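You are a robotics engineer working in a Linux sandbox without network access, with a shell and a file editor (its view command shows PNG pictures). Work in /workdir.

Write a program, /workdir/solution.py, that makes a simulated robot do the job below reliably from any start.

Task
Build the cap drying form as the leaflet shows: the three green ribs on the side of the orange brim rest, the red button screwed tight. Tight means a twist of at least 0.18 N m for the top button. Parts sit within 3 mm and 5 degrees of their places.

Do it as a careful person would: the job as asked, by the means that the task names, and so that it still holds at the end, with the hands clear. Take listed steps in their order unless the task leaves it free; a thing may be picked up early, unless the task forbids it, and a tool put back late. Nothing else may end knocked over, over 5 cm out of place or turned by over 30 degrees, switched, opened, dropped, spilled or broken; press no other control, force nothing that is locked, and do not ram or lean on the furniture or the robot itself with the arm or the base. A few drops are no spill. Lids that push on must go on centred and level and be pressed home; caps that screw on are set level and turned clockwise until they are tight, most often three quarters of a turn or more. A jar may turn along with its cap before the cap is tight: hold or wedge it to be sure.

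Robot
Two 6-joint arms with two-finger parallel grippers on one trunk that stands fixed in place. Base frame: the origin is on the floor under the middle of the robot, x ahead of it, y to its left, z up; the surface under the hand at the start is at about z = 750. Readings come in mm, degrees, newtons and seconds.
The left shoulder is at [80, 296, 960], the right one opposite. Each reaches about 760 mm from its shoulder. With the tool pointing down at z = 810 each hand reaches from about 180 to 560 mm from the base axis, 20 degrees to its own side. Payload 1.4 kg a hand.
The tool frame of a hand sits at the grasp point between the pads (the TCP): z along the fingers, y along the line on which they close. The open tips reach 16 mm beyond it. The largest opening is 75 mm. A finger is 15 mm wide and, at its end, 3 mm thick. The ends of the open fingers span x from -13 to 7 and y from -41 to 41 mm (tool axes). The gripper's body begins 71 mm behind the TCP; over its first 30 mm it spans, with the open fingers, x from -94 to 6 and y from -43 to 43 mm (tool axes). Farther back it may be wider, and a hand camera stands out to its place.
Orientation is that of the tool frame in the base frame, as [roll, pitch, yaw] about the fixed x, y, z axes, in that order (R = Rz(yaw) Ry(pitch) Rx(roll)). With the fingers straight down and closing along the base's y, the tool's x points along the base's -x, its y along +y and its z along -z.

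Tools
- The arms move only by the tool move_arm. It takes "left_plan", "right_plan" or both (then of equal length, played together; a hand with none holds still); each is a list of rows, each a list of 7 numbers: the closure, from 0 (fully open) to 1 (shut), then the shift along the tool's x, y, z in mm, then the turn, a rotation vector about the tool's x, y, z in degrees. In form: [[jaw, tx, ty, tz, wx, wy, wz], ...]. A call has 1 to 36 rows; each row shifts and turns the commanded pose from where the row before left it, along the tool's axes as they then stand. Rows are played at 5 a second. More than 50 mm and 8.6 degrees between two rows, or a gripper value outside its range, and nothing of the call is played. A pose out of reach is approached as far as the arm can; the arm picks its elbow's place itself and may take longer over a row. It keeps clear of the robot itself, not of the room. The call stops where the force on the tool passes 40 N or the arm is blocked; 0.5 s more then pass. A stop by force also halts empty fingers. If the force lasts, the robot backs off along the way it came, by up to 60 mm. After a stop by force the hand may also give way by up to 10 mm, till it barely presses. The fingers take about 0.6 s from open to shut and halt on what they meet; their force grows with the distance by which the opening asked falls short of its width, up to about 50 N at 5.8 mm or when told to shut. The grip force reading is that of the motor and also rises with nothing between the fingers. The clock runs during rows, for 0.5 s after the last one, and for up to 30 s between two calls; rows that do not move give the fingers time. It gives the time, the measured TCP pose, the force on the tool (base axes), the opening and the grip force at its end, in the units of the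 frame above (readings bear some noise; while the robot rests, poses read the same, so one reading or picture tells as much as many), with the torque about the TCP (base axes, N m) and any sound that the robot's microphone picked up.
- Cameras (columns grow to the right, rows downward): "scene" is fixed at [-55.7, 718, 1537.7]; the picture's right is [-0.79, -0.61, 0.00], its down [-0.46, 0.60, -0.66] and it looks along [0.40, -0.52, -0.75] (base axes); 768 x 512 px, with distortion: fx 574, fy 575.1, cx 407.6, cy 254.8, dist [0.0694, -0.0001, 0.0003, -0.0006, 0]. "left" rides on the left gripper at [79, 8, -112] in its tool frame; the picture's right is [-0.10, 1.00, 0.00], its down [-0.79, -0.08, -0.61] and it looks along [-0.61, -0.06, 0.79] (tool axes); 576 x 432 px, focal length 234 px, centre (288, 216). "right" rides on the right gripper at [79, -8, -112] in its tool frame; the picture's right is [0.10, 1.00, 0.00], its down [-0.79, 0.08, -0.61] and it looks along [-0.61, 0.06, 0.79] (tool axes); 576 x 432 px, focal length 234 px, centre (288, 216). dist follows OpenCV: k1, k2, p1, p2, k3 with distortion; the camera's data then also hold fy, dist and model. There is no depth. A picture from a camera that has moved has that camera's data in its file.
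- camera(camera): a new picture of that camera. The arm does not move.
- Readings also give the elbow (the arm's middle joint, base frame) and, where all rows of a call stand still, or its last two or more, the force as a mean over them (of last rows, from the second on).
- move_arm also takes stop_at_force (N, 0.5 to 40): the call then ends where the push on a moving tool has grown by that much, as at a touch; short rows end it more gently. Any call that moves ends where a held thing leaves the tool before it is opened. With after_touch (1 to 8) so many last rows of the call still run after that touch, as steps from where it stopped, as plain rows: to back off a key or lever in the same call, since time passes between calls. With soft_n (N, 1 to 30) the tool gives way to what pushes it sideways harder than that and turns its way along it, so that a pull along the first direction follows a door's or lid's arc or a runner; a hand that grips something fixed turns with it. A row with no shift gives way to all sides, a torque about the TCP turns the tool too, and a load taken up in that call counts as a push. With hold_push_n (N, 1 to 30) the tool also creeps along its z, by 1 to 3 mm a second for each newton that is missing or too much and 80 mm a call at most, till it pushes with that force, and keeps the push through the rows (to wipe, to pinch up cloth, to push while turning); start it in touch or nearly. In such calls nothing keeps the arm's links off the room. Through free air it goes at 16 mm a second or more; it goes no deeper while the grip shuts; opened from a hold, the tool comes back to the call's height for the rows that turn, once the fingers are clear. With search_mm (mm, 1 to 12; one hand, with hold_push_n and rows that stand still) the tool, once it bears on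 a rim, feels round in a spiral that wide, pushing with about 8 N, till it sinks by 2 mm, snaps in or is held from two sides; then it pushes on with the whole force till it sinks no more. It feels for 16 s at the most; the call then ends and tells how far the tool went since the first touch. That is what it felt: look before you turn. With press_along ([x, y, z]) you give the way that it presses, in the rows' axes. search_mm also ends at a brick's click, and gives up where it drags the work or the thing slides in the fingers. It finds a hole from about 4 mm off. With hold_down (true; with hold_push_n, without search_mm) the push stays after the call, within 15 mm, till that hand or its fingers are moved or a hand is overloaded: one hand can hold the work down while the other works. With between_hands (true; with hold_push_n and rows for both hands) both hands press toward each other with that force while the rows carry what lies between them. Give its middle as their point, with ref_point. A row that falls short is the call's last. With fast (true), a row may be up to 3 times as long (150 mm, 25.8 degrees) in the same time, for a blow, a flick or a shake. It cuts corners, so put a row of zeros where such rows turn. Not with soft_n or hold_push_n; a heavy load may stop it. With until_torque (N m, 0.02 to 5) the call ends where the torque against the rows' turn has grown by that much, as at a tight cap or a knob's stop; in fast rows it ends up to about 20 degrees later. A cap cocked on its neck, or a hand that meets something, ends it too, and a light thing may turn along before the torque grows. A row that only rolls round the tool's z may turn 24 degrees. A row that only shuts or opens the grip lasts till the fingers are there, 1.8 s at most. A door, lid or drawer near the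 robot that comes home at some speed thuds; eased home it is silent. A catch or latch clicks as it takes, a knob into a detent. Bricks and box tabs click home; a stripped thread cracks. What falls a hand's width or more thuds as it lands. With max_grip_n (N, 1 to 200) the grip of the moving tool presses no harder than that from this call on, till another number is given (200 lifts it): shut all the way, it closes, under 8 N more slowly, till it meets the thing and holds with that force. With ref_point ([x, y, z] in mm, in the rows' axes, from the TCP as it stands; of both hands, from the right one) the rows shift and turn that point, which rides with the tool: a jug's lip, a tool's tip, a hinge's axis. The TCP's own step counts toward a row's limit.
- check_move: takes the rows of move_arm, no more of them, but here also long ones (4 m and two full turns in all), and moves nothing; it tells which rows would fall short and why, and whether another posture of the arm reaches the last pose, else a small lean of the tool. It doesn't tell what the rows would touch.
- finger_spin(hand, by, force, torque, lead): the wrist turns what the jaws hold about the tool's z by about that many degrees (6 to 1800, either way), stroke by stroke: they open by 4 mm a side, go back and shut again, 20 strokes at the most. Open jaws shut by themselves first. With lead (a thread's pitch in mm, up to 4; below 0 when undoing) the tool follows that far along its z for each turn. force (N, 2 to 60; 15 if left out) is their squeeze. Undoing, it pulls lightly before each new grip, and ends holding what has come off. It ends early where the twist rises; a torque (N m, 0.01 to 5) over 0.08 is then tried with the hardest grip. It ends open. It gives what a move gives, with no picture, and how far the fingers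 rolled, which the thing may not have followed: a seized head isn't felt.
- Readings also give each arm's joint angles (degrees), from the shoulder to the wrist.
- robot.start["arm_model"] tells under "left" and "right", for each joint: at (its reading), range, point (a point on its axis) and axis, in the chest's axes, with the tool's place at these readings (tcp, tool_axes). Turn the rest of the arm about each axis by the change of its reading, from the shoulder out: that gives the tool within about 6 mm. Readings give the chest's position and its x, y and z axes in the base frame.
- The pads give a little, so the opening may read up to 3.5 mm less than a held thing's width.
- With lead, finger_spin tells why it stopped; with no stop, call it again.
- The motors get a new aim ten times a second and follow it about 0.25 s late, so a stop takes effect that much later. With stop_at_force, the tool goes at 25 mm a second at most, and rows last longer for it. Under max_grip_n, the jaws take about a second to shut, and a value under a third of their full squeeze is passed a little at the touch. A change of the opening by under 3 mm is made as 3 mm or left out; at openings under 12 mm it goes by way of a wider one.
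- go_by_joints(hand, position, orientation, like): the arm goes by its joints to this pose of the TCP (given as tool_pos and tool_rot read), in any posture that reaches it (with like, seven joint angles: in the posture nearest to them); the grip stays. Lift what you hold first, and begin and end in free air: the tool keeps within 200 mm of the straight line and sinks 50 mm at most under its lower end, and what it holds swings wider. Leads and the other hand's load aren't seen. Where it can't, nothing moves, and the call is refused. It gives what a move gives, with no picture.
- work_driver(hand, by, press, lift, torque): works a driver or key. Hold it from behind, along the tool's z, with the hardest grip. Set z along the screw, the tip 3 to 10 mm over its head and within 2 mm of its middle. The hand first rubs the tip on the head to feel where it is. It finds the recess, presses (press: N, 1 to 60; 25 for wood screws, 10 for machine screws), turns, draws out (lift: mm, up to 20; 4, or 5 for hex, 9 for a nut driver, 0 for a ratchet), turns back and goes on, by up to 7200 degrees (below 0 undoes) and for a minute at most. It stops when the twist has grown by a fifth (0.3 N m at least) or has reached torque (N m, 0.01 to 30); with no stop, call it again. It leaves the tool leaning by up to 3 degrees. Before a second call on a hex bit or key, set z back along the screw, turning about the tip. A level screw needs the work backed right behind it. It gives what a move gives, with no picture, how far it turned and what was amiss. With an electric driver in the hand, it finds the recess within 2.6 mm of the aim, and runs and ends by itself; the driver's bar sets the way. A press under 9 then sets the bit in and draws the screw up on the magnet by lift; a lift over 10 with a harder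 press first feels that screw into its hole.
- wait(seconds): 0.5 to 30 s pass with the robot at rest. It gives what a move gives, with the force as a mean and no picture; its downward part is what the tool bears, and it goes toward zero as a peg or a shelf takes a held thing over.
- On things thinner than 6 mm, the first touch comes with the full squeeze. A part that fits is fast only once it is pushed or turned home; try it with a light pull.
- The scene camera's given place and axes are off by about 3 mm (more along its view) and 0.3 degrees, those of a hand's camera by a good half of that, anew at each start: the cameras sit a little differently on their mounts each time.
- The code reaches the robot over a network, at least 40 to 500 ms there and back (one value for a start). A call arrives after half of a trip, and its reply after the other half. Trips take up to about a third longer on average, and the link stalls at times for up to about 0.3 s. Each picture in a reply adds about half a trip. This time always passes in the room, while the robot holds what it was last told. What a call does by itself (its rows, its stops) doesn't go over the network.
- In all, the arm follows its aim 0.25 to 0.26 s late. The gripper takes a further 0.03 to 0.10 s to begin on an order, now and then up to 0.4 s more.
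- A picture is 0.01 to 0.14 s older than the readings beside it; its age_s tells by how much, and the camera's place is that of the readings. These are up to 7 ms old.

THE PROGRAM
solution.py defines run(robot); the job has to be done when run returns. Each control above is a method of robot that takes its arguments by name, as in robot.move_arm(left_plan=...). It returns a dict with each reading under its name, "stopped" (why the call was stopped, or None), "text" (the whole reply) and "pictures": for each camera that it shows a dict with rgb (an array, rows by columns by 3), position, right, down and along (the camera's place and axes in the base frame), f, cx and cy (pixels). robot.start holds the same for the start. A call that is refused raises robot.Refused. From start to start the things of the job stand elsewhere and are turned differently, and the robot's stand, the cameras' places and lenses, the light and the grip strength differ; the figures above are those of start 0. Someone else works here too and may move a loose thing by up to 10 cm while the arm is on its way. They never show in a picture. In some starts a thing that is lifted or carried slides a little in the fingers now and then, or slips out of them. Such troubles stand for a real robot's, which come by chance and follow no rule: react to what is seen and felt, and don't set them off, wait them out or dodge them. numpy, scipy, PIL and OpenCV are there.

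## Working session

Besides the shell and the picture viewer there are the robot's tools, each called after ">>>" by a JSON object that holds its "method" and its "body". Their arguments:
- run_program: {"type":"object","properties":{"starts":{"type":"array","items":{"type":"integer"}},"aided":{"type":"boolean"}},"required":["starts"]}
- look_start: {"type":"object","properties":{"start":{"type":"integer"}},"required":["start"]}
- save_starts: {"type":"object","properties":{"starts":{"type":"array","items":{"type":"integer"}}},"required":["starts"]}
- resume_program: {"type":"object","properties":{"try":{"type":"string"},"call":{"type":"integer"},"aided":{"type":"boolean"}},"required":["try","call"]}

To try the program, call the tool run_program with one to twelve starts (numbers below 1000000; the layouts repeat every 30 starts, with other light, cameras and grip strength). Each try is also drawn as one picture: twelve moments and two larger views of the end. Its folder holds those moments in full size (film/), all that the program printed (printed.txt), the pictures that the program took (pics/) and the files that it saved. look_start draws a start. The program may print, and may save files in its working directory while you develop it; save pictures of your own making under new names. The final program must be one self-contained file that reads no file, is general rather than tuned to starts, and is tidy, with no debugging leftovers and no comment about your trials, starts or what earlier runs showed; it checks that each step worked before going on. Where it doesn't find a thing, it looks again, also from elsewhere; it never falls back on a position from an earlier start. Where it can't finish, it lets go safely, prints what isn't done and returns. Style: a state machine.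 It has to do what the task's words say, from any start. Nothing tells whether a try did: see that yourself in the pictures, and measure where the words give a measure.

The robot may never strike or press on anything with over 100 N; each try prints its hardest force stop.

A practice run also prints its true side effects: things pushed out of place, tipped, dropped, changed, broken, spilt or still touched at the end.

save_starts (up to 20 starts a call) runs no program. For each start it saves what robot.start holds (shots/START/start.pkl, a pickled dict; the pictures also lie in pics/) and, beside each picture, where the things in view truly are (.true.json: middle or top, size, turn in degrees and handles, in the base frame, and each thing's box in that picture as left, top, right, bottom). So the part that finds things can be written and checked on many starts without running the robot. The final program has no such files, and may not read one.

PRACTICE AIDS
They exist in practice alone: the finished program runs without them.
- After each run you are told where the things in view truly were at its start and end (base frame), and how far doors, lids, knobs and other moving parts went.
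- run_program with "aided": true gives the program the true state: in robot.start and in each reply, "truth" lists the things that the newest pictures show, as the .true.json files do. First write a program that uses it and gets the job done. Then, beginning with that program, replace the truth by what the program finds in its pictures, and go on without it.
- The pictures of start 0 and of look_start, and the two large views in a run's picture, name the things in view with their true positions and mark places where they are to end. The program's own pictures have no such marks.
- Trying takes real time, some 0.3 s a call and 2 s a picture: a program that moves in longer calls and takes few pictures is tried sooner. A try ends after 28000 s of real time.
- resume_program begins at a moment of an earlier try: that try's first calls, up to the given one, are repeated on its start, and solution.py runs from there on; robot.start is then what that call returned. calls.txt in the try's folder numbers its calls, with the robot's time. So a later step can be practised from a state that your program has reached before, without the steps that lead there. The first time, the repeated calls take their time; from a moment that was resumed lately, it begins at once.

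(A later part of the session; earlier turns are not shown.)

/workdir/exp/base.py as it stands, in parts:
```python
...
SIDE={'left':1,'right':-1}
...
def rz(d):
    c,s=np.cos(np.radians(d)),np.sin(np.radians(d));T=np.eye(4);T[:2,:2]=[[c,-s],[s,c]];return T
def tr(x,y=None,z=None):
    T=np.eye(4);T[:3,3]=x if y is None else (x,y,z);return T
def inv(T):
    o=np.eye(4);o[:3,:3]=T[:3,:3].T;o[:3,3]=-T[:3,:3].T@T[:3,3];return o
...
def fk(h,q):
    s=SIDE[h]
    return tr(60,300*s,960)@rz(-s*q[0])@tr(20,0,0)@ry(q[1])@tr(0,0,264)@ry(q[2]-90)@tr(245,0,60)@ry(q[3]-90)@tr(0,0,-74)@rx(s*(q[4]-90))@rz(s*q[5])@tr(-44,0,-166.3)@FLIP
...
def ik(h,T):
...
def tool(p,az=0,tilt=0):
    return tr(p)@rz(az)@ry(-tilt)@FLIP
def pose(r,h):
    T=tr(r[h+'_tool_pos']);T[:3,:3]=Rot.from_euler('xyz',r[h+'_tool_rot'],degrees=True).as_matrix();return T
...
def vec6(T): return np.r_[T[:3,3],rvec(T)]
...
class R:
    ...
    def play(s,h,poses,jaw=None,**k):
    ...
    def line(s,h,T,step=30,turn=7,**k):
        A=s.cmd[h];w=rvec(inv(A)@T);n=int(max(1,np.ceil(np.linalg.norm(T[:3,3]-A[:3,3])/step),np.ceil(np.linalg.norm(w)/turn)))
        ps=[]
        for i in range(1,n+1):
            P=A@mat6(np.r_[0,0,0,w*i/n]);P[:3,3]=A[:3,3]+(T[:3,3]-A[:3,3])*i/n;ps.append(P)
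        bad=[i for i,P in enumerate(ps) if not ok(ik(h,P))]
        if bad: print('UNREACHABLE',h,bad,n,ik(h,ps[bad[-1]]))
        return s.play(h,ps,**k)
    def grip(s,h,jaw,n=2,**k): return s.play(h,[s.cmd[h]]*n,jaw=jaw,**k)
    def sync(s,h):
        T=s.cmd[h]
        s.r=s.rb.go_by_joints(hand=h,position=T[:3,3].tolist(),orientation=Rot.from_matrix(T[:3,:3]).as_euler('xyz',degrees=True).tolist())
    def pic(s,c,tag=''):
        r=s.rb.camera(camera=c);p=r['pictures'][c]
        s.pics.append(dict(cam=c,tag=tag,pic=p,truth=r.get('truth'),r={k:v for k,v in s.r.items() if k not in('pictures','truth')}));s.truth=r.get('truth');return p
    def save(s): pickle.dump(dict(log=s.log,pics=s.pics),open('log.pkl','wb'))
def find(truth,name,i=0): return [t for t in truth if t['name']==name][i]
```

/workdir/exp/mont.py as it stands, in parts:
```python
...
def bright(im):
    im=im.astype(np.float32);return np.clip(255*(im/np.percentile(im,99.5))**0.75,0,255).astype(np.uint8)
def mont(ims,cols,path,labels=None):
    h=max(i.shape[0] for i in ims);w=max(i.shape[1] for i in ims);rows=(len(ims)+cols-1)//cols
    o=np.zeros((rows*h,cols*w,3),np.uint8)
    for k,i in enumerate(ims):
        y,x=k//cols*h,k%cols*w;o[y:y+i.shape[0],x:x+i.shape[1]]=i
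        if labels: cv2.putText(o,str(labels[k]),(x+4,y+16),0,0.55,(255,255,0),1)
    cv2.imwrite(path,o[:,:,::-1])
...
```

View /workdir/v/a.png

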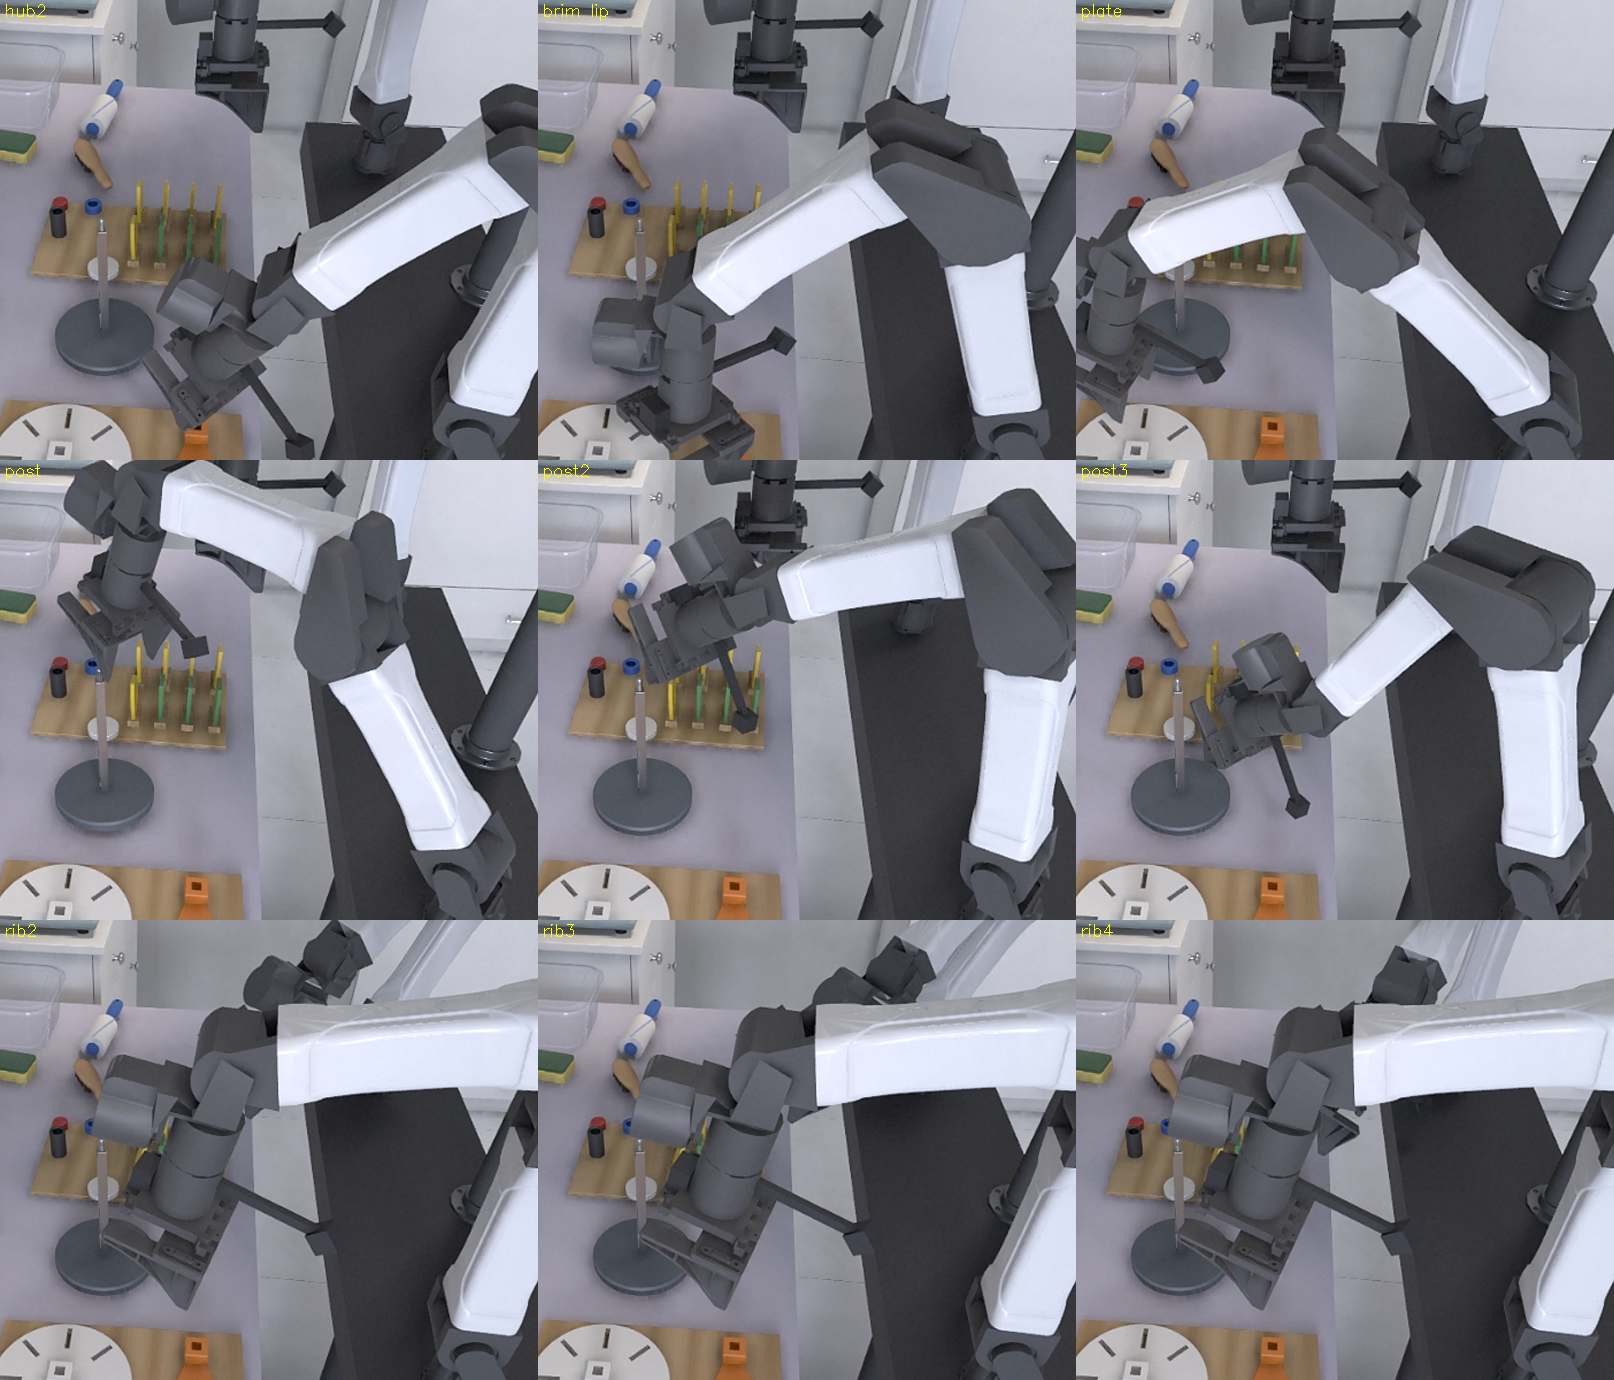

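```bash
cd /workdir; cat >> exp/base.py <<'E'
def camT(p):
    T=np.eye(4);T[:3,0]=p['right'];T[:3,1]=p['down'];T[:3,2]=p['along'];T[:3,3]=p['position']
    u,_,v=np.linalg.svd(T[:3,:3]);T[:3,:3]=u@v;return T
def proj(p,P,C=None):
    C=camT(p) if C is None else C
    X=(np.asarray(P,float)-C[:3,3])@C[:3,:3];x=X[...,0]/X[...,2];y=X[...,1]/X[...,2]
    if 'dist' in p:
        k1,k2,p1,p2,k3=p['dist'];r=x*x+y*y;g=1+k1*r+k2*r*r+k3*r**3
        x,y=x*g+2*p1*x*y+p2*(r+2*x*x),y*g+p1*(r+2*y*y)+2*p2*x*y
    return np.stack([p['f']*x+p['cx'],p.get('fy',p['f'])*y+p['cy']],-1)
E
python3 - <<'E'
import sys;sys.path.insert(0,'/workdir/exp')
from base import *;from mont import *
ims=[]
for s,cam in ((0,'left'),(0,'right'),(4,'left'),(4,'right'),(8,'left'),(12,'left')):
    d=pickle.load(open(f'/workdir/shots/{s}/start.pkl','rb'));p=d['pictures'][cam]
    import json
    tt=json.load(open(f'/workdir/shots/{s}/pics/000_scene.true.json'))['things']
    im=bright(p['rgb']).copy()
    a=np.linspace(0,2*np.pi,60)
    for t in tt:
        if t['name'] in('form foot','band plate','crown disc','top button','short collar'):
            r=t['size'][0]/2;z={'form foot':764,'band plate':770}.get(t['name'],t['foot_top_z'][1])
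            P=np.c_[t['centre'][0]+r*np.cos(a),t['centre'][1]+r*np.sin(a),a*0+z]
            cv2.polylines(im,[np.int32(proj(p,P)*8)],True,(255,0,0),1,cv2.LINE_AA,3)
        if 'board' in t['name']:
            T=tr(t['centre'][0],t['centre'][1],758)@rz(t['yaw']);P=np.array([[100,162.5,0,1],[-100,162.5,0,1],[-100,-162.5,0,1],[100,-162.5,0,1]])@T.T
            cv2.polylines(im,[np.int32(proj(p,P[:,:3])*8)],True,(255,0,0),1,cv2.LINE_AA,3)
    ims.append(im[:330]);print(vec6(inv(pose(d,cam))@camT(p)))
mont(ims,2,'/workdir/v/a.png')
E
cat > exp/e2.py <<'E'
def run(robot):
    a=R(robot);L='left';Rr='right'
    tt=robot.start['truth']
    def c(n,i=0): return np.array(find(tt,n,i)['centre'])
    def az(h,p): return np.degrees(np.arctan2(p[1]-300*SIDE[h],p[0]-60))
    def show(tag):
        r=a.r;print(tag,r['left_tool_pos'],r['left_tool_rot'],r.get('left_mean force'),r['left_torque'],r['left_gripper_width'],r['left_finger_force'])
    def tru():
        a.pic('scene');f=find(a.truth,'form foot');print('   ',f['centre'],f['yaw'],f['tilt'])
    a.sync(L)
    p=c('form foot');p[2]=915;azi=find(tt,'form foot')['yaw']
    azi=az(L,p)+(azi-az(L,p)+45)%90-45;print(azi)
    T=tool(p,azi,40)
    a.line(L,tr(0,0,60)@T@tr(60,0,-50));a.line(L,T@tr(30,0,-30));a.pic(L,'pre');a.line(L,T);a.pic(L,'at');a.grip(L,0,3);show('at')
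    a.grip(L,1,4);show('grip');a.pic(L,'grip');tru()
    for i in range(6):
        a.line(L,tr(0,0,8)@a.cmd[L]);a.grip(L,1,3);show('lift');tru()
    a.line(L,tr(-110,0,0)@a.cmd[L],step=10);a.grip(L,1,3);show('moved');tru()
    c0=a.cmd[L][:3,3].copy()
    a.line(L,tool(c0,azi+45,40),turn=4);a.grip(L,1,3);show('turned');tru()
    a.line(L,tr(0,0,-48)@a.cmd[L],step=5);a.grip(L,1,3);show('down');tru()
    a.line(L,tool(a.cmd[L][:3,3],azi+80,40),turn=4);a.grip(L,1,3);show('slid');tru()
    a.grip(L,0,3);a.line(L,a.cmd[L]@tr(40,0,-50));tru()
    a.save()
E
cat exp/base.py exp/e2.py > solution.py
```

```text
[  77.56    7.64 -112.61  -28.47  -31.38   91.76]
[  79.43   -7.4  -112.48  -30.57  -27.76   81.03]
[  79.66    7.12 -112.34  -28.52  -31.3    91.69]
[  78.32   -7.83 -112.52  -30.62  -27.66   81.04]
[  77.74    7.58 -112.35  -28.41  -31.28   91.7 ]
[  77.1     7.42 -112.39  -28.41  -31.41   91.67]
```

View /workdir/v/a.png

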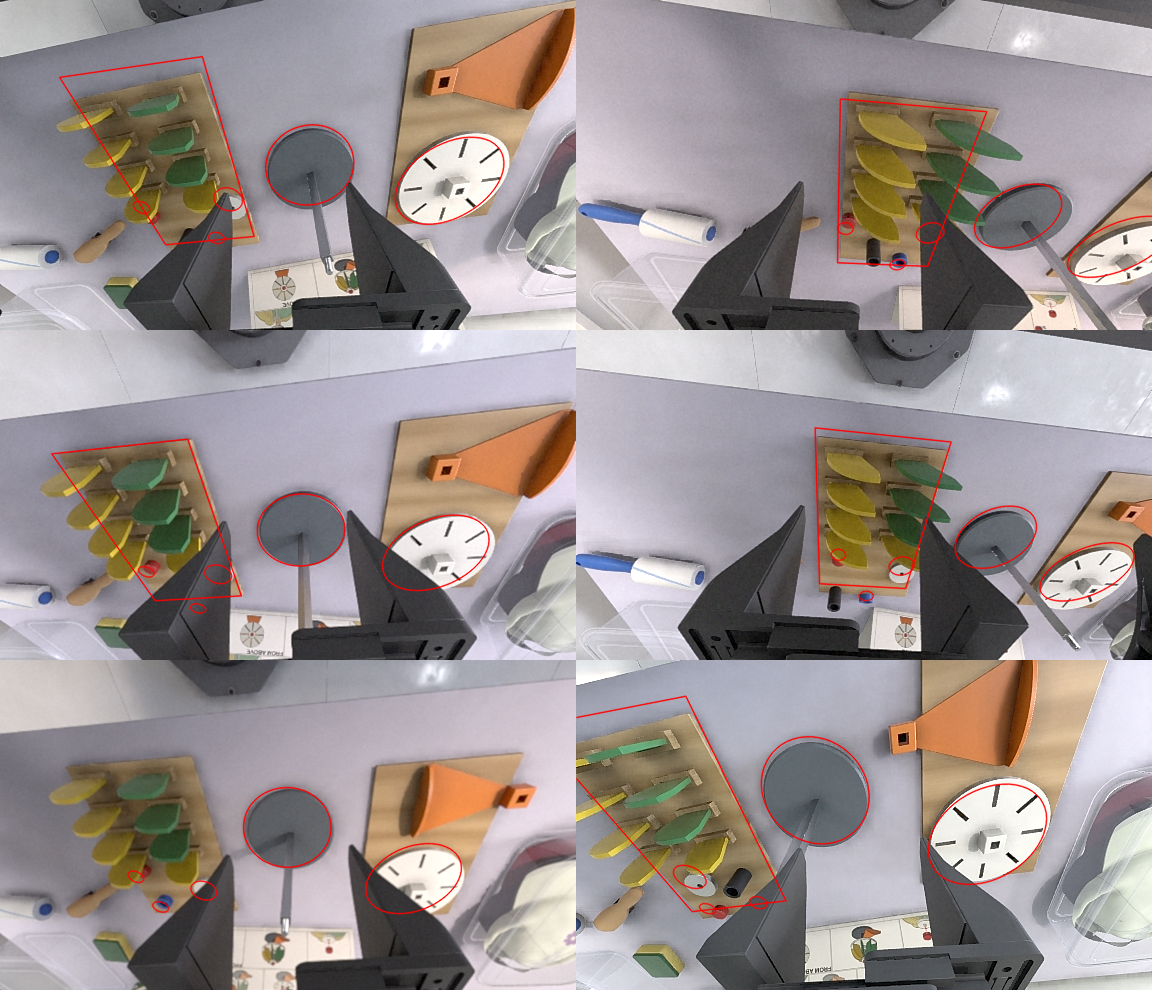

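>>> {"method": "run_program", "body": {"starts": [4], "aided": true}}

```text
start 4: the program ran to its end; ended at 47 s after 43 calls; force stops 0; side effects: none; picture: runs/006_start4/film.png
truly, at the start (base frame, mm): form foot middle [464.0, 122.0, 864.0], turned -133.0 degrees; long sleeve middle [612.0, -183.0, 783.0], turned 5.0 degrees; brim rest middle [365.0, 381.0, 775.0], turned 180.0 degrees; short collar middle [628.0, -113.0, 764.0], turned 62.0 degrees; band plate middle [534.0, 358.0, 776.0], turned -90.0 degrees; crown disc middle [544.0, -47.0, 763.0], turned 85.0 degrees; green rib middle [318.0, -69.0, 811.0], turned -90.0 degrees; green rib middle [363.0, -69.0, 811.0], turned -90.0 degrees; green rib middle [408.0, -69.0, 811.0], turned -90.0 degrees; yellow rib middle [453.0, -69.0, 811.0], turned -90.0 degrees; yellow rib middle [318.0, -169.0, 811.0], turned -90.0 degrees; yellow rib middle [363.0, -169.0, 811.0], turned -90.0 degrees; yellow rib middle [408.0, -169.0, 811.0], turned -90.0 degrees; yellow rib middle [453.0, -169.0, 811.0], turned -90.0 degrees; top button middle [517.0, -179.0, 767.0], turned 7.0 degrees; rib board middle [460.0, -120.0, 760.0], turned -90.0 degrees
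truly, at the end (base frame, mm): form foot middle [335.0, 102.0, 864.0], turned -57.0 degrees; long sleeve middle [612.0, -183.0, 783.0], turned 5.0 degrees; brim rest middle [365.0, 381.0, 775.0], turned 180.0 degrees; short collar middle [628.0, -113.0, 764.0], turned 62.0 degrees; band plate middle [534.0, 358.0, 776.0], turned -90.0 degrees; crown disc middle [544.0, -47.0, 763.0], turned 85.0 degrees; green rib middle [318.0, -69.0, 811.0], turned -90.0 degrees; green rib middle [363.0, -69.0, 811.0], turned -90.0 degrees; green rib middle [408.0, -69.0, 811.0], turned -90.0 degrees; yellow rib middle [453.0, -69.0, 811.0], turned -90.0 degrees; yellow rib middle [318.0, -169.0, 811.0], turned -90.0 degrees; yellow rib middle [363.0, -169.0, 811.0], turned -90.0 degrees; yellow rib middle [408.0, -169.0, 811.0], turned -90.0 degrees; yellow rib middle [453.0, -169.0, 811.0], turned -90.0 degrees; top button middle [517.0, -179.0, 767.0], turned 7.0 degrees; rib board middle [460.0, -120.0, 760.0], turned -90.0 degrees
-43.0
at [459.0, 123.9, 915.6] [-179.9, 39.7, 136.8] [-1.41, 1.12, -0.13] [0.0, 0.0, -0.08] 75.0 0.1
grip [461.8, 123.0, 915.5] [179.9, 39.9, 136.9] [-1.87, 0.36, 0.16] [0.02, -0.24, 0.13] 12.0 56.9
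    [464.0, 122.0, 864.0] -133.0 0
lift [461.8, 123.2, 915.9] [179.9, 39.8, 136.9] [-0.34, -0.37, -5.75] [-0.14, -0.33, 0.12] 12.0 57.2
    [464.0, 122.0, 864.0] -133.0 0
lift [460.9, 124.1, 916.3] [179.8, 39.1, 136.5] [0.88, -1.42, -8.79] [-0.03, -0.17, 0.01] 12.0 56.9
    [463.0, 122.0, 864.0] -134.0 0
lift [457.7, 126.0, 916.8] [179.7, 37.7, 135.6] [0.73, -1.31, -11.32] [-0.09, -0.27, -0.12] 12.0 57.3
    [459.0, 124.0, 864.0] -135.0 0
lift [454.2, 127.7, 917.2] [179.7, 36.3, 135.5] [0.15, -1.6, -12.61] [0.09, -0.48, -0.16] 12.0 57.2
    [455.0, 125.0, 864.0] -135.0 0
lift [449.7, 130.9, 918.1] [180.0, 34.6, 135.6] [-0.15, -1.09, -14.15] [0.12, -0.44, -0.19] 12.0 56.8
    [451.0, 128.0, 864.0] -135.0 0
lift [444.1, 134.6, 918.9] [-179.6, 32.6, 135.9] [-0.9, -0.89, -16.19] [0.08, -0.44, -0.15] 12.0 56.7
    [445.0, 132.0, 864.0] -135.0 1
moved [341.3, 143.6, 918.6] [179.5, 30.7, 138.6] [4.45, 0.59, -15.74] [-0.15, -0.41, 0.15] 12.0 56.9
    [343.0, 143.0, 864.0] -131.0 0
turned [315.0, 126.7, 920.8] [178.6, 28.7, 177.8] [-3.57, 0.81, -15.11] [-0.42, 0.06, -0.11] 12.0 57.2
    [313.0, 126.0, 865.0] -93.0 2
down [315.2, 127.1, 918.5] [179.0, 31.4, 177.8] [-11.88, 2.37, 16.89] [-0.09, 0.45, -0.07] 12.0 56.7
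    [313.0, 126.0, 865.0] -93.0 2
slid [340.8, 106.5, 919.0] [-179.1, 36.5, -146.0] [-5.1, -4.94, 4.54] [0.59, 0.32, 0.16] 12.0 56.5
    [338.0, 105.0, 866.0] -57.0 2
    [335.0, 102.0, 864.0] -57.0 0
```

```bash
cd /workdir; cat > exp/e3.py <<'E'
def run(robot):
    a=R(robot);L='left';Rr='right'
    a.sync(L);a.sync(Rr)
    a.line(L,tool([330,330,1040],0,30))
    a.line(L,tool([430,420,960],15,30))
    q0=ik(L,a.cmd[L]);q=q0.copy()
    seq=[-2]+[0.25]*14+[-0.25]*14
    for s in seq:
        q=q+s;a.play(L,[fk(L,q)])
    a.play(L,[fk(L,q)]*10)
    rng=np.random.default_rng(0)
    for i in range(8):
        q=q0+rng.normal(0,1,6)
        amp=np.array([.5,1.3,1.2,1.0,.8,.8])*1.5
        n=8
        a.play(L,[fk(L,q+amp*(1-k//2/(n/2))*(-1)**(k//2)) for k in range(n)]+[fk(L,q)])
    for i in range(8):
        q=q0+rng.normal(0,1,6)
        n=10
        a.play(L,[fk(L,q+amp*(1-k/n)*(-1)**k) for k in range(n)]+[fk(L,q)])
    a.save()
E
cat exp/base.py exp/e3.py > solution.py
```

```text
(no output)
```

>>> {"method": "run_program", "body": {"starts": [1,2,3,7]}}

```text
start 1: the program crashed; ended at 35 s after 35 calls; force stops 0; side effects: none; picture: runs/007_start1/film.png
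truly, at the start (base frame, mm): form foot middle [480.0, 56.0, 864.0], turned 16.0 degrees; long sleeve middle [592.0, -176.0, 783.0], turned 48.0 degrees; brim rest middle [335.0, 284.0, 775.0], turned -178.0 degrees; short collar middle [542.0, -251.0, 766.0], turned -96.0 degrees; band plate middle [504.0, 288.0, 776.0], turned -88.0 degrees; crown disc middle [501.0, -87.0, 763.0], turned 16.0 degrees; green rib middle [318.0, -119.0, 811.0], turned -90.0 degrees; green rib middle [363.0, -119.0, 811.0], turned -90.0 degrees; green rib middle [408.0, -119.0, 811.0], turned -90.0 degrees; yellow rib middle [453.0, -119.0, 811.0], turned -90.0 degrees; yellow rib middle [318.0, -219.0, 811.0], turned -90.0 degrees; yellow rib middle [363.0, -219.0, 811.0], turned -90.0 degrees; yellow rib middle [408.0, -219.0, 811.0], turned -90.0 degrees; yellow rib middle [453.0, -219.0, 811.0], turned -90.0 degrees; top button middle [603.0, -252.0, 767.0], turned -90.0 degrees; rib board middle [460.0, -170.0, 760.0], turned -90.0 degrees
truly, at the end (base frame, mm): form foot middle [480.0, 56.0, 864.0], turned 16.0 degrees; long sleeve middle [592.0, -176.0, 783.0], turned 48.0 degrees; brim rest middle [335.0, 284.0, 775.0], turned -178.0 degrees; short collar middle [542.0, -251.0, 766.0], turned -96.0 degrees; band plate middle [504.0, 288.0, 776.0], turned -88.0 degrees; crown disc middle [501.0, -87.0, 763.0], turned 16.0 degrees; green rib middle [318.0, -119.0, 811.0], turned -90.0 degrees; green rib middle [363.0, -119.0, 811.0], turned -90.0 degrees; green rib middle [408.0, -119.0, 811.0], turned -90.0 degrees; yellow rib middle [453.0, -119.0, 811.0], turned -90.0 degrees; yellow rib middle [318.0, -219.0, 811.0], turned -90.0 degrees; yellow rib middle [363.0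, -219.0, 811.0], turned -90.0 degrees; yellow rib middle [408.0, -219.0, 811.0], turned -90.0 degrees; yellow rib middle [453.0, -219.0, 811.0], turned -90.0 degrees; top button middle [603.0, -252.0, 767.0], turned -90.0 degrees; box lid middle [613.0, 558.0, 850.0], turned -88.0 degrees
Traceback (most recent call last):
  File "solution.py", line 102, in run
    a.play(L,[fk(L,q+amp*(1-k//2/(n/2))*(-1)**(k//2)) for k in range(n)]+[fk(L,q)])
    ~~~~~~^^^^^^^^^^^^^^^^^^^^^^^^^^^^^^^^^^^^^^^^^^^^^^^^^^^^^^^^^^^^^^^^^^^^^^^^^
  File "solution.py", line 54, in play
    s.r=s.rb.move_arm(**{h+'_plan':rows[i:i+36]},**k)
        ~~~~~~~~~~~~~^^^^^^^^^^^^^^^^^^^^^^^^^^^^^^^^
Refused: row 1 steps farther than a row can; nothing moved

start 2: the program crashed; ended at 39 s after 35 calls; force stops 0; side effects: none; picture: runs/007_start2/film.png
truly, at the start (base frame, mm): form foot middle [475.0, 77.0, 864.0], turned -89.0 degrees; long sleeve middle [571.0, -213.0, 783.0], turned -146.0 degrees; brim rest middle [444.0, 306.0, 775.0], turned 179.0 degrees; short collar middle [633.0, -95.0, 766.0], turned 146.0 degrees; band plate middle [613.0, 303.0, 776.0], turned -91.0 degrees; crown disc middle [630.0, -190.0, 763.0], turned -92.0 degrees; green rib middle [387.0, -101.0, 811.0], turned -92.0 degrees; green rib middle [432.0, -103.0, 811.0], turned -92.0 degrees; green rib middle [477.0, -105.0, 811.0], turned -92.0 degrees; yellow rib middle [521.0, -106.0, 811.0], turned -92.0 degrees; yellow rib middle [383.0, -201.0, 811.0], turned -92.0 degrees; yellow rib middle [428.0, -203.0, 811.0], turned -92.0 degrees; yellow rib middle [473.0, -204.0, 811.0], turned -92.0 degrees; yellow rib middle [518.0, -206.0, 811.0], turned -92.0 degrees; top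 button middle [666.0, -245.0, 767.0], turned -92.0 degrees; rib board middle [527.0, -158.0, 760.0], turned -92.0 degrees
truly, at the end (base frame, mm): form foot middle [475.0, 77.0, 864.0], turned -89.0 degrees; long sleeve middle [571.0, -213.0, 783.0], turned -146.0 degrees; brim rest middle [444.0, 306.0, 775.0], turned 179.0 degrees; short collar middle [633.0, -95.0, 766.0], turned 146.0 degrees; band plate middle [613.0, 303.0, 776.0], turned -91.0 degrees; crown disc middle [630.0, -190.0, 763.0], turned -92.0 degrees; green rib middle [387.0, -101.0, 811.0], turned -92.0 degrees; green rib middle [432.0, -103.0, 811.0], turned -92.0 degrees; green rib middle [477.0, -105.0, 811.0], turned -92.0 degrees; yellow rib middle [521.0, -106.0, 811.0], turned -92.0 degrees; yellow rib middle [383.0, -201.0, 811.0], turned -92.0 degrees; yellow rib middle [428.0, -203.0, 811.0], turned -92.0 degrees; yellow rib middle [473.0, -204.0, 811.0], turned -92.0 degrees; yellow rib middle [518.0, -206.0, 811.0], turned -92.0 degrees; top button middle [666.0, -245.0, 767.0], turned -92.0 degrees; plate board middle [544.0, 304.0, 754.0], turned -91.0 degrees
Traceback (most recent call last):
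  File "solution.py", line 102, in run
    a.play(L,[fk(L,q+amp*(1-k//2/(n/2))*(-1)**(k//2)) for k in range(n)]+[fk(L,q)])
    ~~~~~~^^^^^^^^^^^^^^^^^^^^^^^^^^^^^^^^^^^^^^^^^^^^^^^^^^^^^^^^^^^^^^^^^^^^^^^^^
  File "solution.py", line 54, in play
    s.r=s.rb.move_arm(**{h+'_plan':rows[i:i+36]},**k)
        ~~~~~~~~~~~~~^^^^^^^^^^^^^^^^^^^^^^^^^^^^^^^^
Refused: row 1 steps farther than a row can; nothing moved

start 3: the program crashed; ended at 37 s after 35 calls; force stops 0; side effects: none; picture: runs/007_start3/film.png
truly, at the start (base frame, mm): form foot middle [328.0, 127.0, 864.0], turned -61.0 degrees; long sleeve middle [503.0, -38.0, 783.0], turned -90.0 degrees; brim rest middle [240.0, 406.0, 775.0], turned 15.0 degrees; short collar middle [453.0, -208.0, 766.0], turned -23.0 degrees; band plate middle [447.0, 369.0, 776.0], turned -90.0 degrees; crown disc middle [440.0, -139.0, 763.0], turned -54.0 degrees; green rib middle [218.0, -69.0, 811.0], turned -90.0 degrees; green rib middle [263.0, -69.0, 811.0], turned -90.0 degrees; green rib middle [308.0, -69.0, 811.0], turned -90.0 degrees; yellow rib middle [353.0, -69.0, 811.0], turned -90.0 degrees; yellow rib middle [218.0, -169.0, 811.0], turned -90.0 degrees; yellow rib middle [263.0, -169.0, 811.0], turned -90.0 degrees; yellow rib middle [308.0, -169.0, 811.0], turned -90.0 degrees; yellow rib middle [353.0, -169.0, 811.0], turned -90.0 degrees; top button middle [394.0, -61.0, 767.0], turned 63.0 degrees; rib board middle [360.0, -120.0, 760.0], turned -90.0 degrees
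truly, at the end (base frame, mm): form foot middle [328.0, 127.0, 864.0], turned -61.0 degrees; long sleeve middle [503.0, -38.0, 783.0], turned -90.0 degrees; brim rest middle [240.0, 406.0, 775.0], turned 15.0 degrees; short collar middle [453.0, -208.0, 766.0], turned -23.0 degrees; band plate middle [447.0, 369.0, 776.0], turned -90.0 degrees; crown disc middle [440.0, -139.0, 763.0], turned -54.0 degrees; green rib middle [218.0, -69.0, 811.0], turned -90.0 degrees; green rib middle [263.0, -69.0, 811.0], turned -90.0 degrees; green rib middle [308.0, -69.0, 811.0], turned -90.0 degrees; yellow rib middle [353.0, -69.0, 811.0], turned -90.0 degrees; yellow rib middle [218.0, -169.0, 811.0], turned -90.0 degrees; yellow rib middle [263.0, -169.0, 811.0], turned -90.0 degrees; yellow rib middle [308.0, -169.0, 811.0], turned -90.0 degrees; yellow rib middle [353.0, -169.0, 811.0], turned -90.0 degrees; top button middle [394.0, -61.0, 767.0], turned 63.0 degrees; box lid middle [513.0, 608.0, 850.0], turned -88.0 degrees
Traceback (most recent call last):
  File "solution.py", line 102, in run
    a.play(L,[fk(L,q+amp*(1-k//2/(n/2))*(-1)**(k//2)) for k in range(n)]+[fk(L,q)])
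    ~~~~~~^^^^^^^^^^^^^^^^^^^^^^^^^^^^^^^^^^^^^^^^^^^^^^^^^^^^^^^^^^^^^^^^^^^^^^^^^
  File "solution.py", line 54, in play
    s.r=s.rb.move_arm(**{h+'_plan':rows[i:i+36]},**k)
        ~~~~~~~~~~~~~^^^^^^^^^^^^^^^^^^^^^^^^^^^^^^^^
Refused: row 1 steps farther than a row can; nothing moved

start 7: the program crashed; ended at 46 s after 35 calls; force stops 0; side effects: none; picture: runs/007_start7/film.png
truly, at the start (base frame, mm): form foot middle [479.0, 74.0, 864.0], turned 160.0 degrees; long sleeve middle [520.0, -92.0, 783.0], turned -147.0 degrees; brim rest middle [379.0, 310.0, 775.0], turned -176.0 degrees; short collar middle [504.0, -245.0, 766.0], turned 89.0 degrees; band plate middle [548.0, 319.0, 776.0], turned -86.0 degrees; crown disc middle [527.0, -178.0, 763.0], turned 25.0 degrees; green rib middle [318.0, -119.0, 811.0], turned -90.0 degrees; green rib middle [363.0, -119.0, 811.0], turned -90.0 degrees; green rib middle [408.0, -119.0, 811.0], turned -90.0 degrees; yellow rib middle [453.0, -119.0, 811.0], turned -90.0 degrees; yellow rib middle [318.0, -219.0, 811.0], turned -90.0 degrees; yellow rib middle [363.0, -219.0, 811.0], turned -90.0 degrees; yellow rib middle [408.0, -219.0, 811.0], turned -90.0 degrees; yellow rib middle [453.0, -219.0, 811.0], turned -90.0 degrees; top button middle [617.0, -106.0, 767.0], turned -164.0 degrees; rib board middle [460.0, -170.0, 760.0], turned -90.0 degrees
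truly, at the end (base frame, mm): form foot middle [479.0, 74.0, 864.0], turned 160.0 degrees; long sleeve middle [520.0, -92.0, 783.0], turned -147.0 degrees; brim rest middle [379.0, 310.0, 775.0], turned -176.0 degrees; short collar middle [504.0, -245.0, 766.0], turned 89.0 degrees; band plate middle [548.0, 319.0, 776.0], turned -86.0 degrees; crown disc middle [527.0, -178.0, 763.0], turned 25.0 degrees; green rib middle [318.0, -119.0, 811.0], turned -90.0 degrees; green rib middle [363.0, -119.0, 811.0], turned -90.0 degrees; green rib middle [408.0, -119.0, 811.0], turned -90.0 degrees; yellow rib middle [453.0, -119.0, 811.0], turned -90.0 degrees; yellow rib middle [318.0, -219.0, 811.0], turned -90.0 degrees; yellow rib middle [363.0, -219.0, 811.0], turned -90.0 degrees; yellow rib middle [408.0, -219.0, 811.0], turned -90.0 degrees; yellow rib middle [453.0, -219.0, 811.0], turned -90.0 degrees; top button middle [617.0, -106.0, 767.0], turned -164.0 degrees; box lid middle [613.0, 558.0, 850.0], turned -88.0 degrees
Traceback (most recent call last):
  File "solution.py", line 102, in run
    a.play(L,[fk(L,q+amp*(1-k//2/(n/2))*(-1)**(k//2)) for k in range(n)]+[fk(L,q)])
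    ~~~~~~^^^^^^^^^^^^^^^^^^^^^^^^^^^^^^^^^^^^^^^^^^^^^^^^^^^^^^^^^^^^^^^^^^^^^^^^^
  File "solution.py", line 54, in play
    s.r=s.rb.move_arm(**{h+'_plan':rows[i:i+36]},**k)
        ~~~~~~~~~~~~~^^^^^^^^^^^^^^^^^^^^^^^^^^^^^^^^
Refused: row 1 steps farther than a row can; nothing moved
```

```bash
cd /workdir; ls runs; python3 -c "import matplotlib; print(matplotlib.__version__)"; which gcc g++ cc; python3 -c "import numba"
```

```text
003_start1
004_start1
005_start1
006_start4
007_start1
007_start2
007_start3
007_start7Traceback (most recent call last):
  File "<string>", line 1, in <module>
    import matplotlib; print(matplotlib.__version__)
    ^^^^^^^^^^^^^^^^^
ModuleNotFoundError: No module named 'matplotlib'
which: no gcc in (/usr/local/sbin:/usr/local/bin:/usr/sbin:/usr/bin:/sbin:/bin)
which: no g++ in (/usr/local/sbin:/usr/local/bin:/usr/sbin:/usr/bin:/sbin:/bin)
which: no cc in (/usr/local/sbin:/usr/local/bin:/usr/sbin:/usr/bin:/sbin:/bin)
Traceback (most recent call last):
  File "<string>", line 1, in <module>
    import numba
ModuleNotFoundError: No module named 'numba'
```

```bash
cd /workdir; cat > exp/e3.py <<'E'
def run(robot):
    a=R(robot)
    try: go(a,robot)
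    finally: a.save()
def go(a,robot):
    L='left';Rr='right'
    tt=robot.start['truth']
    def c(n,i=0): return np.array(find(tt,n,i)['centre'])
    def az(h,p): return np.degrees(np.arctan2(p[1]-300*SIDE[h],p[0]-60))
    def fine(h,T,n=2):
        qd=ik(h,T);d=np.array([.3,.8,.7,.6,.4,.5])
        for i in range(n):
            e=qd-ik(h,a.T(h));qc=ik(h,a.cmd[h])
            qc=np.where(abs(e)>0.15,qd+d*np.sign(e),qc);a.play(h,[fk(h,qc)]*2)
    a.sync(L);a.sync(Rr)
    a.line(L,tool([330,330,1040],0,30))
    a.line(L,tool([430,420,960],15,30))
    q0=ik(L,a.cmd[L]);q=q0.copy()
    for s in [-2]+[0.25]*14+[-0.25]*14:
        q=q+s;a.play(L,[fk(L,q)])
    a.play(L,[fk(L,q)]*10)
    rng=np.random.default_rng(0)
    amp=np.array([.5,1.3,-1.2,1.0,.8,.8])*1.3
    for i in range(8):
        q=q0+rng.normal(0,.5,6);n=8
        a.play(L,[fk(L,q)]+[fk(L,q+amp*(1-k//2/(n/2))*(-1)**(k//2)) for k in range(n)]+[fk(L,q)])
    for i in range(8):
        q=q0+rng.normal(0,.5,6);n=10
        a.play(L,[fk(L,q)]+[fk(L,q+amp*(1-k/n)*(-1)**k) for k in range(n)]+[fk(L,q)])
    a.log.append(None)
    # observer
    OBS=tool([330,140,960],-75,45)
    a.line(L,tool([330,300,1040],-20,30));a.line(L,OBS)
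    h=Rr
    def show(tag,ps):
        for p,azm,t in ps:
            a.line(h,tool(p,azm,t));a.pic(L,tag);a.pic(h,tag)
    # rib
    p=c('green rib',0)+[0,12,35]
    a.line(h,tool(p+[0,0,100],90,0));a.pic(h,'ribpre');a.grip(h,0.55)
    T=tool(p,90,0);a.line(h,T,step=20);fine(h,T);a.pic(h,'ribat');a.grip(h,1,3,max_grip_n=25);a.pic(h,'ribgrip');a.pic('scene','ribgrip');print('rib',a.r['right_gripper_width'])
    a.line(h,tool(p+[0,0,130],90,0),step=15);a.pic(h,'ribup');a.pic('scene','ribup')
    show('rib',[([300,-10,990],40,10),([330,20,1000],15,20),([330,20,1040],15,40),([320,30,1000],60,20)])
    a.line(h,tool(p+[0,0,130],90,0));a.line(h,tool(p+[0,0,25],90,0));fine(h,tool(p+[0,0,25],90,0));a.pic(h,'ribback');a.line(h,T,step=5);a.grip(h,0.5,3)
    a.line(h,tool(p+[0,0,130],90,0));a.grip(h,0)
    show('gripper',[([330,20,900],15,10),([300,20,900],50,10),([300,0,900],-30,10)])
    a.line(h,tool([330,-100,980],15,20))
    for n,dz in (('long sleeve',15),('short collar',5),('top button',5)):
        p=c(n)+[0,0,dz];T=tool(p,az(h,p),25)
        a.line(h,tr(0,0,170)@T);a.line(h,tr(0,0,50)@T);a.pic(h,n+'pre');a.line(h,T,step=15);fine(h,T);a.pic(h,n+'at');a.grip(h,1,3);a.pic(h,n+'grip');print(n,a.r['right_gripper_width'])
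        a.line(h,tr(0,0,190)@T)
        show(n,[([345,40,1010],45,25),([345,40,1040],60,70)])
        a.line(h,tr(0,0,190)@T);a.line(h,tr(0,0,3)@T);a.grip(h,0,3);a.line(h,tr(0,0,170)@T)
E
cat exp/base.py exp/e3.py > solution.py
```

```text
(no output)
```

>>> {"method": "run_program", "body": {"starts": [1,4], "aided": true}}

```text
start 1: the program ran to its end; ended at 222 s after 156 calls; force stops 0; side effects: none; picture: runs/008_start1/film.png
truly, at the start (base frame, mm): form foot middle [480.0, 56.0, 864.0], turned 16.0 degrees; long sleeve middle [592.0, -176.0, 783.0], turned 48.0 degrees; brim rest middle [335.0, 284.0, 775.0], turned -178.0 degrees; short collar middle [542.0, -251.0, 766.0], turned -96.0 degrees; band plate middle [504.0, 288.0, 776.0], turned -88.0 degrees; crown disc middle [501.0, -87.0, 763.0], turned 16.0 degrees; green rib middle [318.0, -119.0, 811.0], turned -90.0 degrees; green rib middle [363.0, -119.0, 811.0], turned -90.0 degrees; green rib middle [408.0, -119.0, 811.0], turned -90.0 degrees; yellow rib middle [453.0, -119.0, 811.0], turned -90.0 degrees; yellow rib middle [318.0, -219.0, 811.0], turned -90.0 degrees; yellow rib middle [363.0, -219.0, 811.0], turned -90.0 degrees; yellow rib middle [408.0, -219.0, 811.0], turned -90.0 degrees; yellow rib middle [453.0, -219.0, 811.0], turned -90.0 degrees; top button middle [603.0, -252.0, 767.0], turned -90.0 degrees; rib board middle [460.0, -170.0, 760.0], turned -90.0 degrees
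truly, at the end (base frame, mm): form foot middle [559.0, 61.0, 864.0], turned 14.0 degrees; long sleeve middle [596.0, -159.0, 783.0], turned 52.0 degrees; brim rest middle [335.0, 284.0, 775.0], turned -178.0 degrees; short collar middle [536.0, -244.0, 766.0], turned -101.0 degrees; band plate middle [504.0, 288.0, 776.0], turned -88.0 degrees; crown disc middle [500.0, -82.0, 763.0], turned 17.0 degrees; green rib middle [299.0, -45.0, 758.0], turned -172.0 degrees; green rib middle [362.0, -117.0, 811.0], turned -88.0 degrees; green rib middle [407.0, -116.0, 811.0], turned -89.0 degrees; yellow rib middle [452.0, -114.0, 811.0], turned -89.0 degrees; yellow rib middle [320.0, -218.0, 811.0], turned -88.0 degrees; yellow rib middle [365.0, -216.0, 811.0], turned -88.0 degrees; yellow rib middle [410.0, -216.0, 811.0], turned -88.0 degrees; yellow rib middle [446.0, -214.0, 811.0], turned -88.0 degrees; top button middle [595.0, -250.0, 767.0], turned -95.0 degrees; cap brush middle [559.0, -378.0, 766.0], turned -62.0 degrees
rib 5.3
UNREACHABLE right [9] 10 None
long sleeve 26.3
UNREACHABLE right [5, 6] 7 None
UNREACHABLE right [0] 11 None
UNREACHABLE right [11] 12 None
UNREACHABLE right [0] 7 None
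UNREACHABLE right [5] 6 None
short collar 30.0
top button 27.2
UNREACHABLE right [6] 7 None
STOP stopped in row 6 (right hand): the held thing left the tool; the commanded pose is now the measured one
UNREACHABLE right [13] 14 None

start 4: the program crashed; ended at 173 s after 120 calls; force stops 0; side effects: rib board is still touched; picture: runs/008_start4/film.png
truly, at the start (base frame, mm): form foot middle [464.0, 122.0, 864.0], turned -133.0 degrees; long sleeve middle [612.0, -183.0, 783.0], turned 5.0 degrees; brim rest middle [365.0, 381.0, 775.0], turned 180.0 degrees; short collar middle [628.0, -113.0, 764.0], turned 62.0 degrees; band plate middle [534.0, 358.0, 776.0], turned -90.0 degrees; crown disc middle [544.0, -47.0, 763.0], turned 85.0 degrees; green rib middle [318.0, -69.0, 811.0], turned -90.0 degrees; green rib middle [363.0, -69.0, 811.0], turned -90.0 degrees; green rib middle [408.0, -69.0, 811.0], turned -90.0 degrees; yellow rib middle [453.0, -69.0, 811.0], turned -90.0 degrees; yellow rib middle [318.0, -169.0, 811.0], turned -90.0 degrees; yellow rib middle [363.0, -169.0, 811.0], turned -90.0 degrees; yellow rib middle [408.0, -169.0, 811.0], turned -90.0 degrees; yellow rib middle [453.0, -169.0, 811.0], turned -90.0 degrees; top button middle [517.0, -179.0, 767.0], turned 7.0 degrees; rib board middle [460.0, -120.0, 760.0], turned -90.0 degrees
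truly, at the end (base frame, mm): form foot middle [464.0, 122.0, 864.0], turned -133.0 degrees; long sleeve middle [663.0, -194.0, 763.0], turned 82.0 degrees; brim rest middle [365.0, 381.0, 775.0], turned 180.0 degrees; short collar middle [628.0, -113.0, 764.0], turned 62.0 degrees; band plate middle [534.0, 358.0, 776.0], turned -90.0 degrees; crown disc middle [544.0, -47.0, 763.0], turned 85.0 degrees; green rib middle [328.0, -70.0, 811.0], turned -90.0 degrees; green rib middle [363.0, -69.0, 811.0], turned -90.0 degrees; green rib middle [408.0, -69.0, 811.0], turned -90.0 degrees; yellow rib middle [453.0, -69.0, 811.0], turned -90.0 degrees; yellow rib middle [318.0, -169.0, 811.0], turned -90.0 degrees; yellow rib middle [363.0, -169.0, 811.0], turned -90.0 degrees; yellow rib middle [408.0, -169.0, 811.0], turned -90.0 degrees; yellow rib middle [453.0, -169.0, 811.0], turned -90.0 degrees; top button middle [517.0, -179.0, 767.0], turned 7.0 degrees; rib board middle [460.0, -120.0, 760.0], turned -90.0 degrees
rib 5.5
UNREACHABLE right [8, 9] 10 None
UNREACHABLE right [0, 1] 4 None
long sleeve 1.0
UNREACHABLE right [3, 4, 5, 6] 7 None
UNREACHABLE right [0, 1] 12 None
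UNREACHABLE right [10, 11] 12 None
UNREACHABLE right [0, 1, 2] 7 None
UNREACHABLE right [3, 4, 5] 6 None
UNREACHABLE right [0, 1, 2] 3 None
UNREACHABLE right [0, 1, 2, 3] 4 None
UNREACHABLE right [0, 1, 2, 3] 4 None
Traceback (most recent call last):
  File "solution.py", line 89, in run
    try: go(a,robot)
         ~~^^^^^^^^^
  File "solution.py", line 136, in go
    a.line(h,tr(0,0,170)@T);a.line(h,tr(0,0,50)@T);a.pic(h,n+'pre');a.line(h,T,step=15);fine(h,T);a.pic(h,n+'at');a.grip(h,1,3);a.pic(h,n+'grip');print(n,a.r['right_gripper_width'])
                                                                                        ~~~~^^^^^
  File "solution.py", line 99, in fine
    e=qd-ik(h,a.T(h));qc=ik(h,a.cmd[h])
      ~~^~~~~~~~~~~~~
TypeError: unsupported operand type(s) for -: 'NoneType' and 'float'
```

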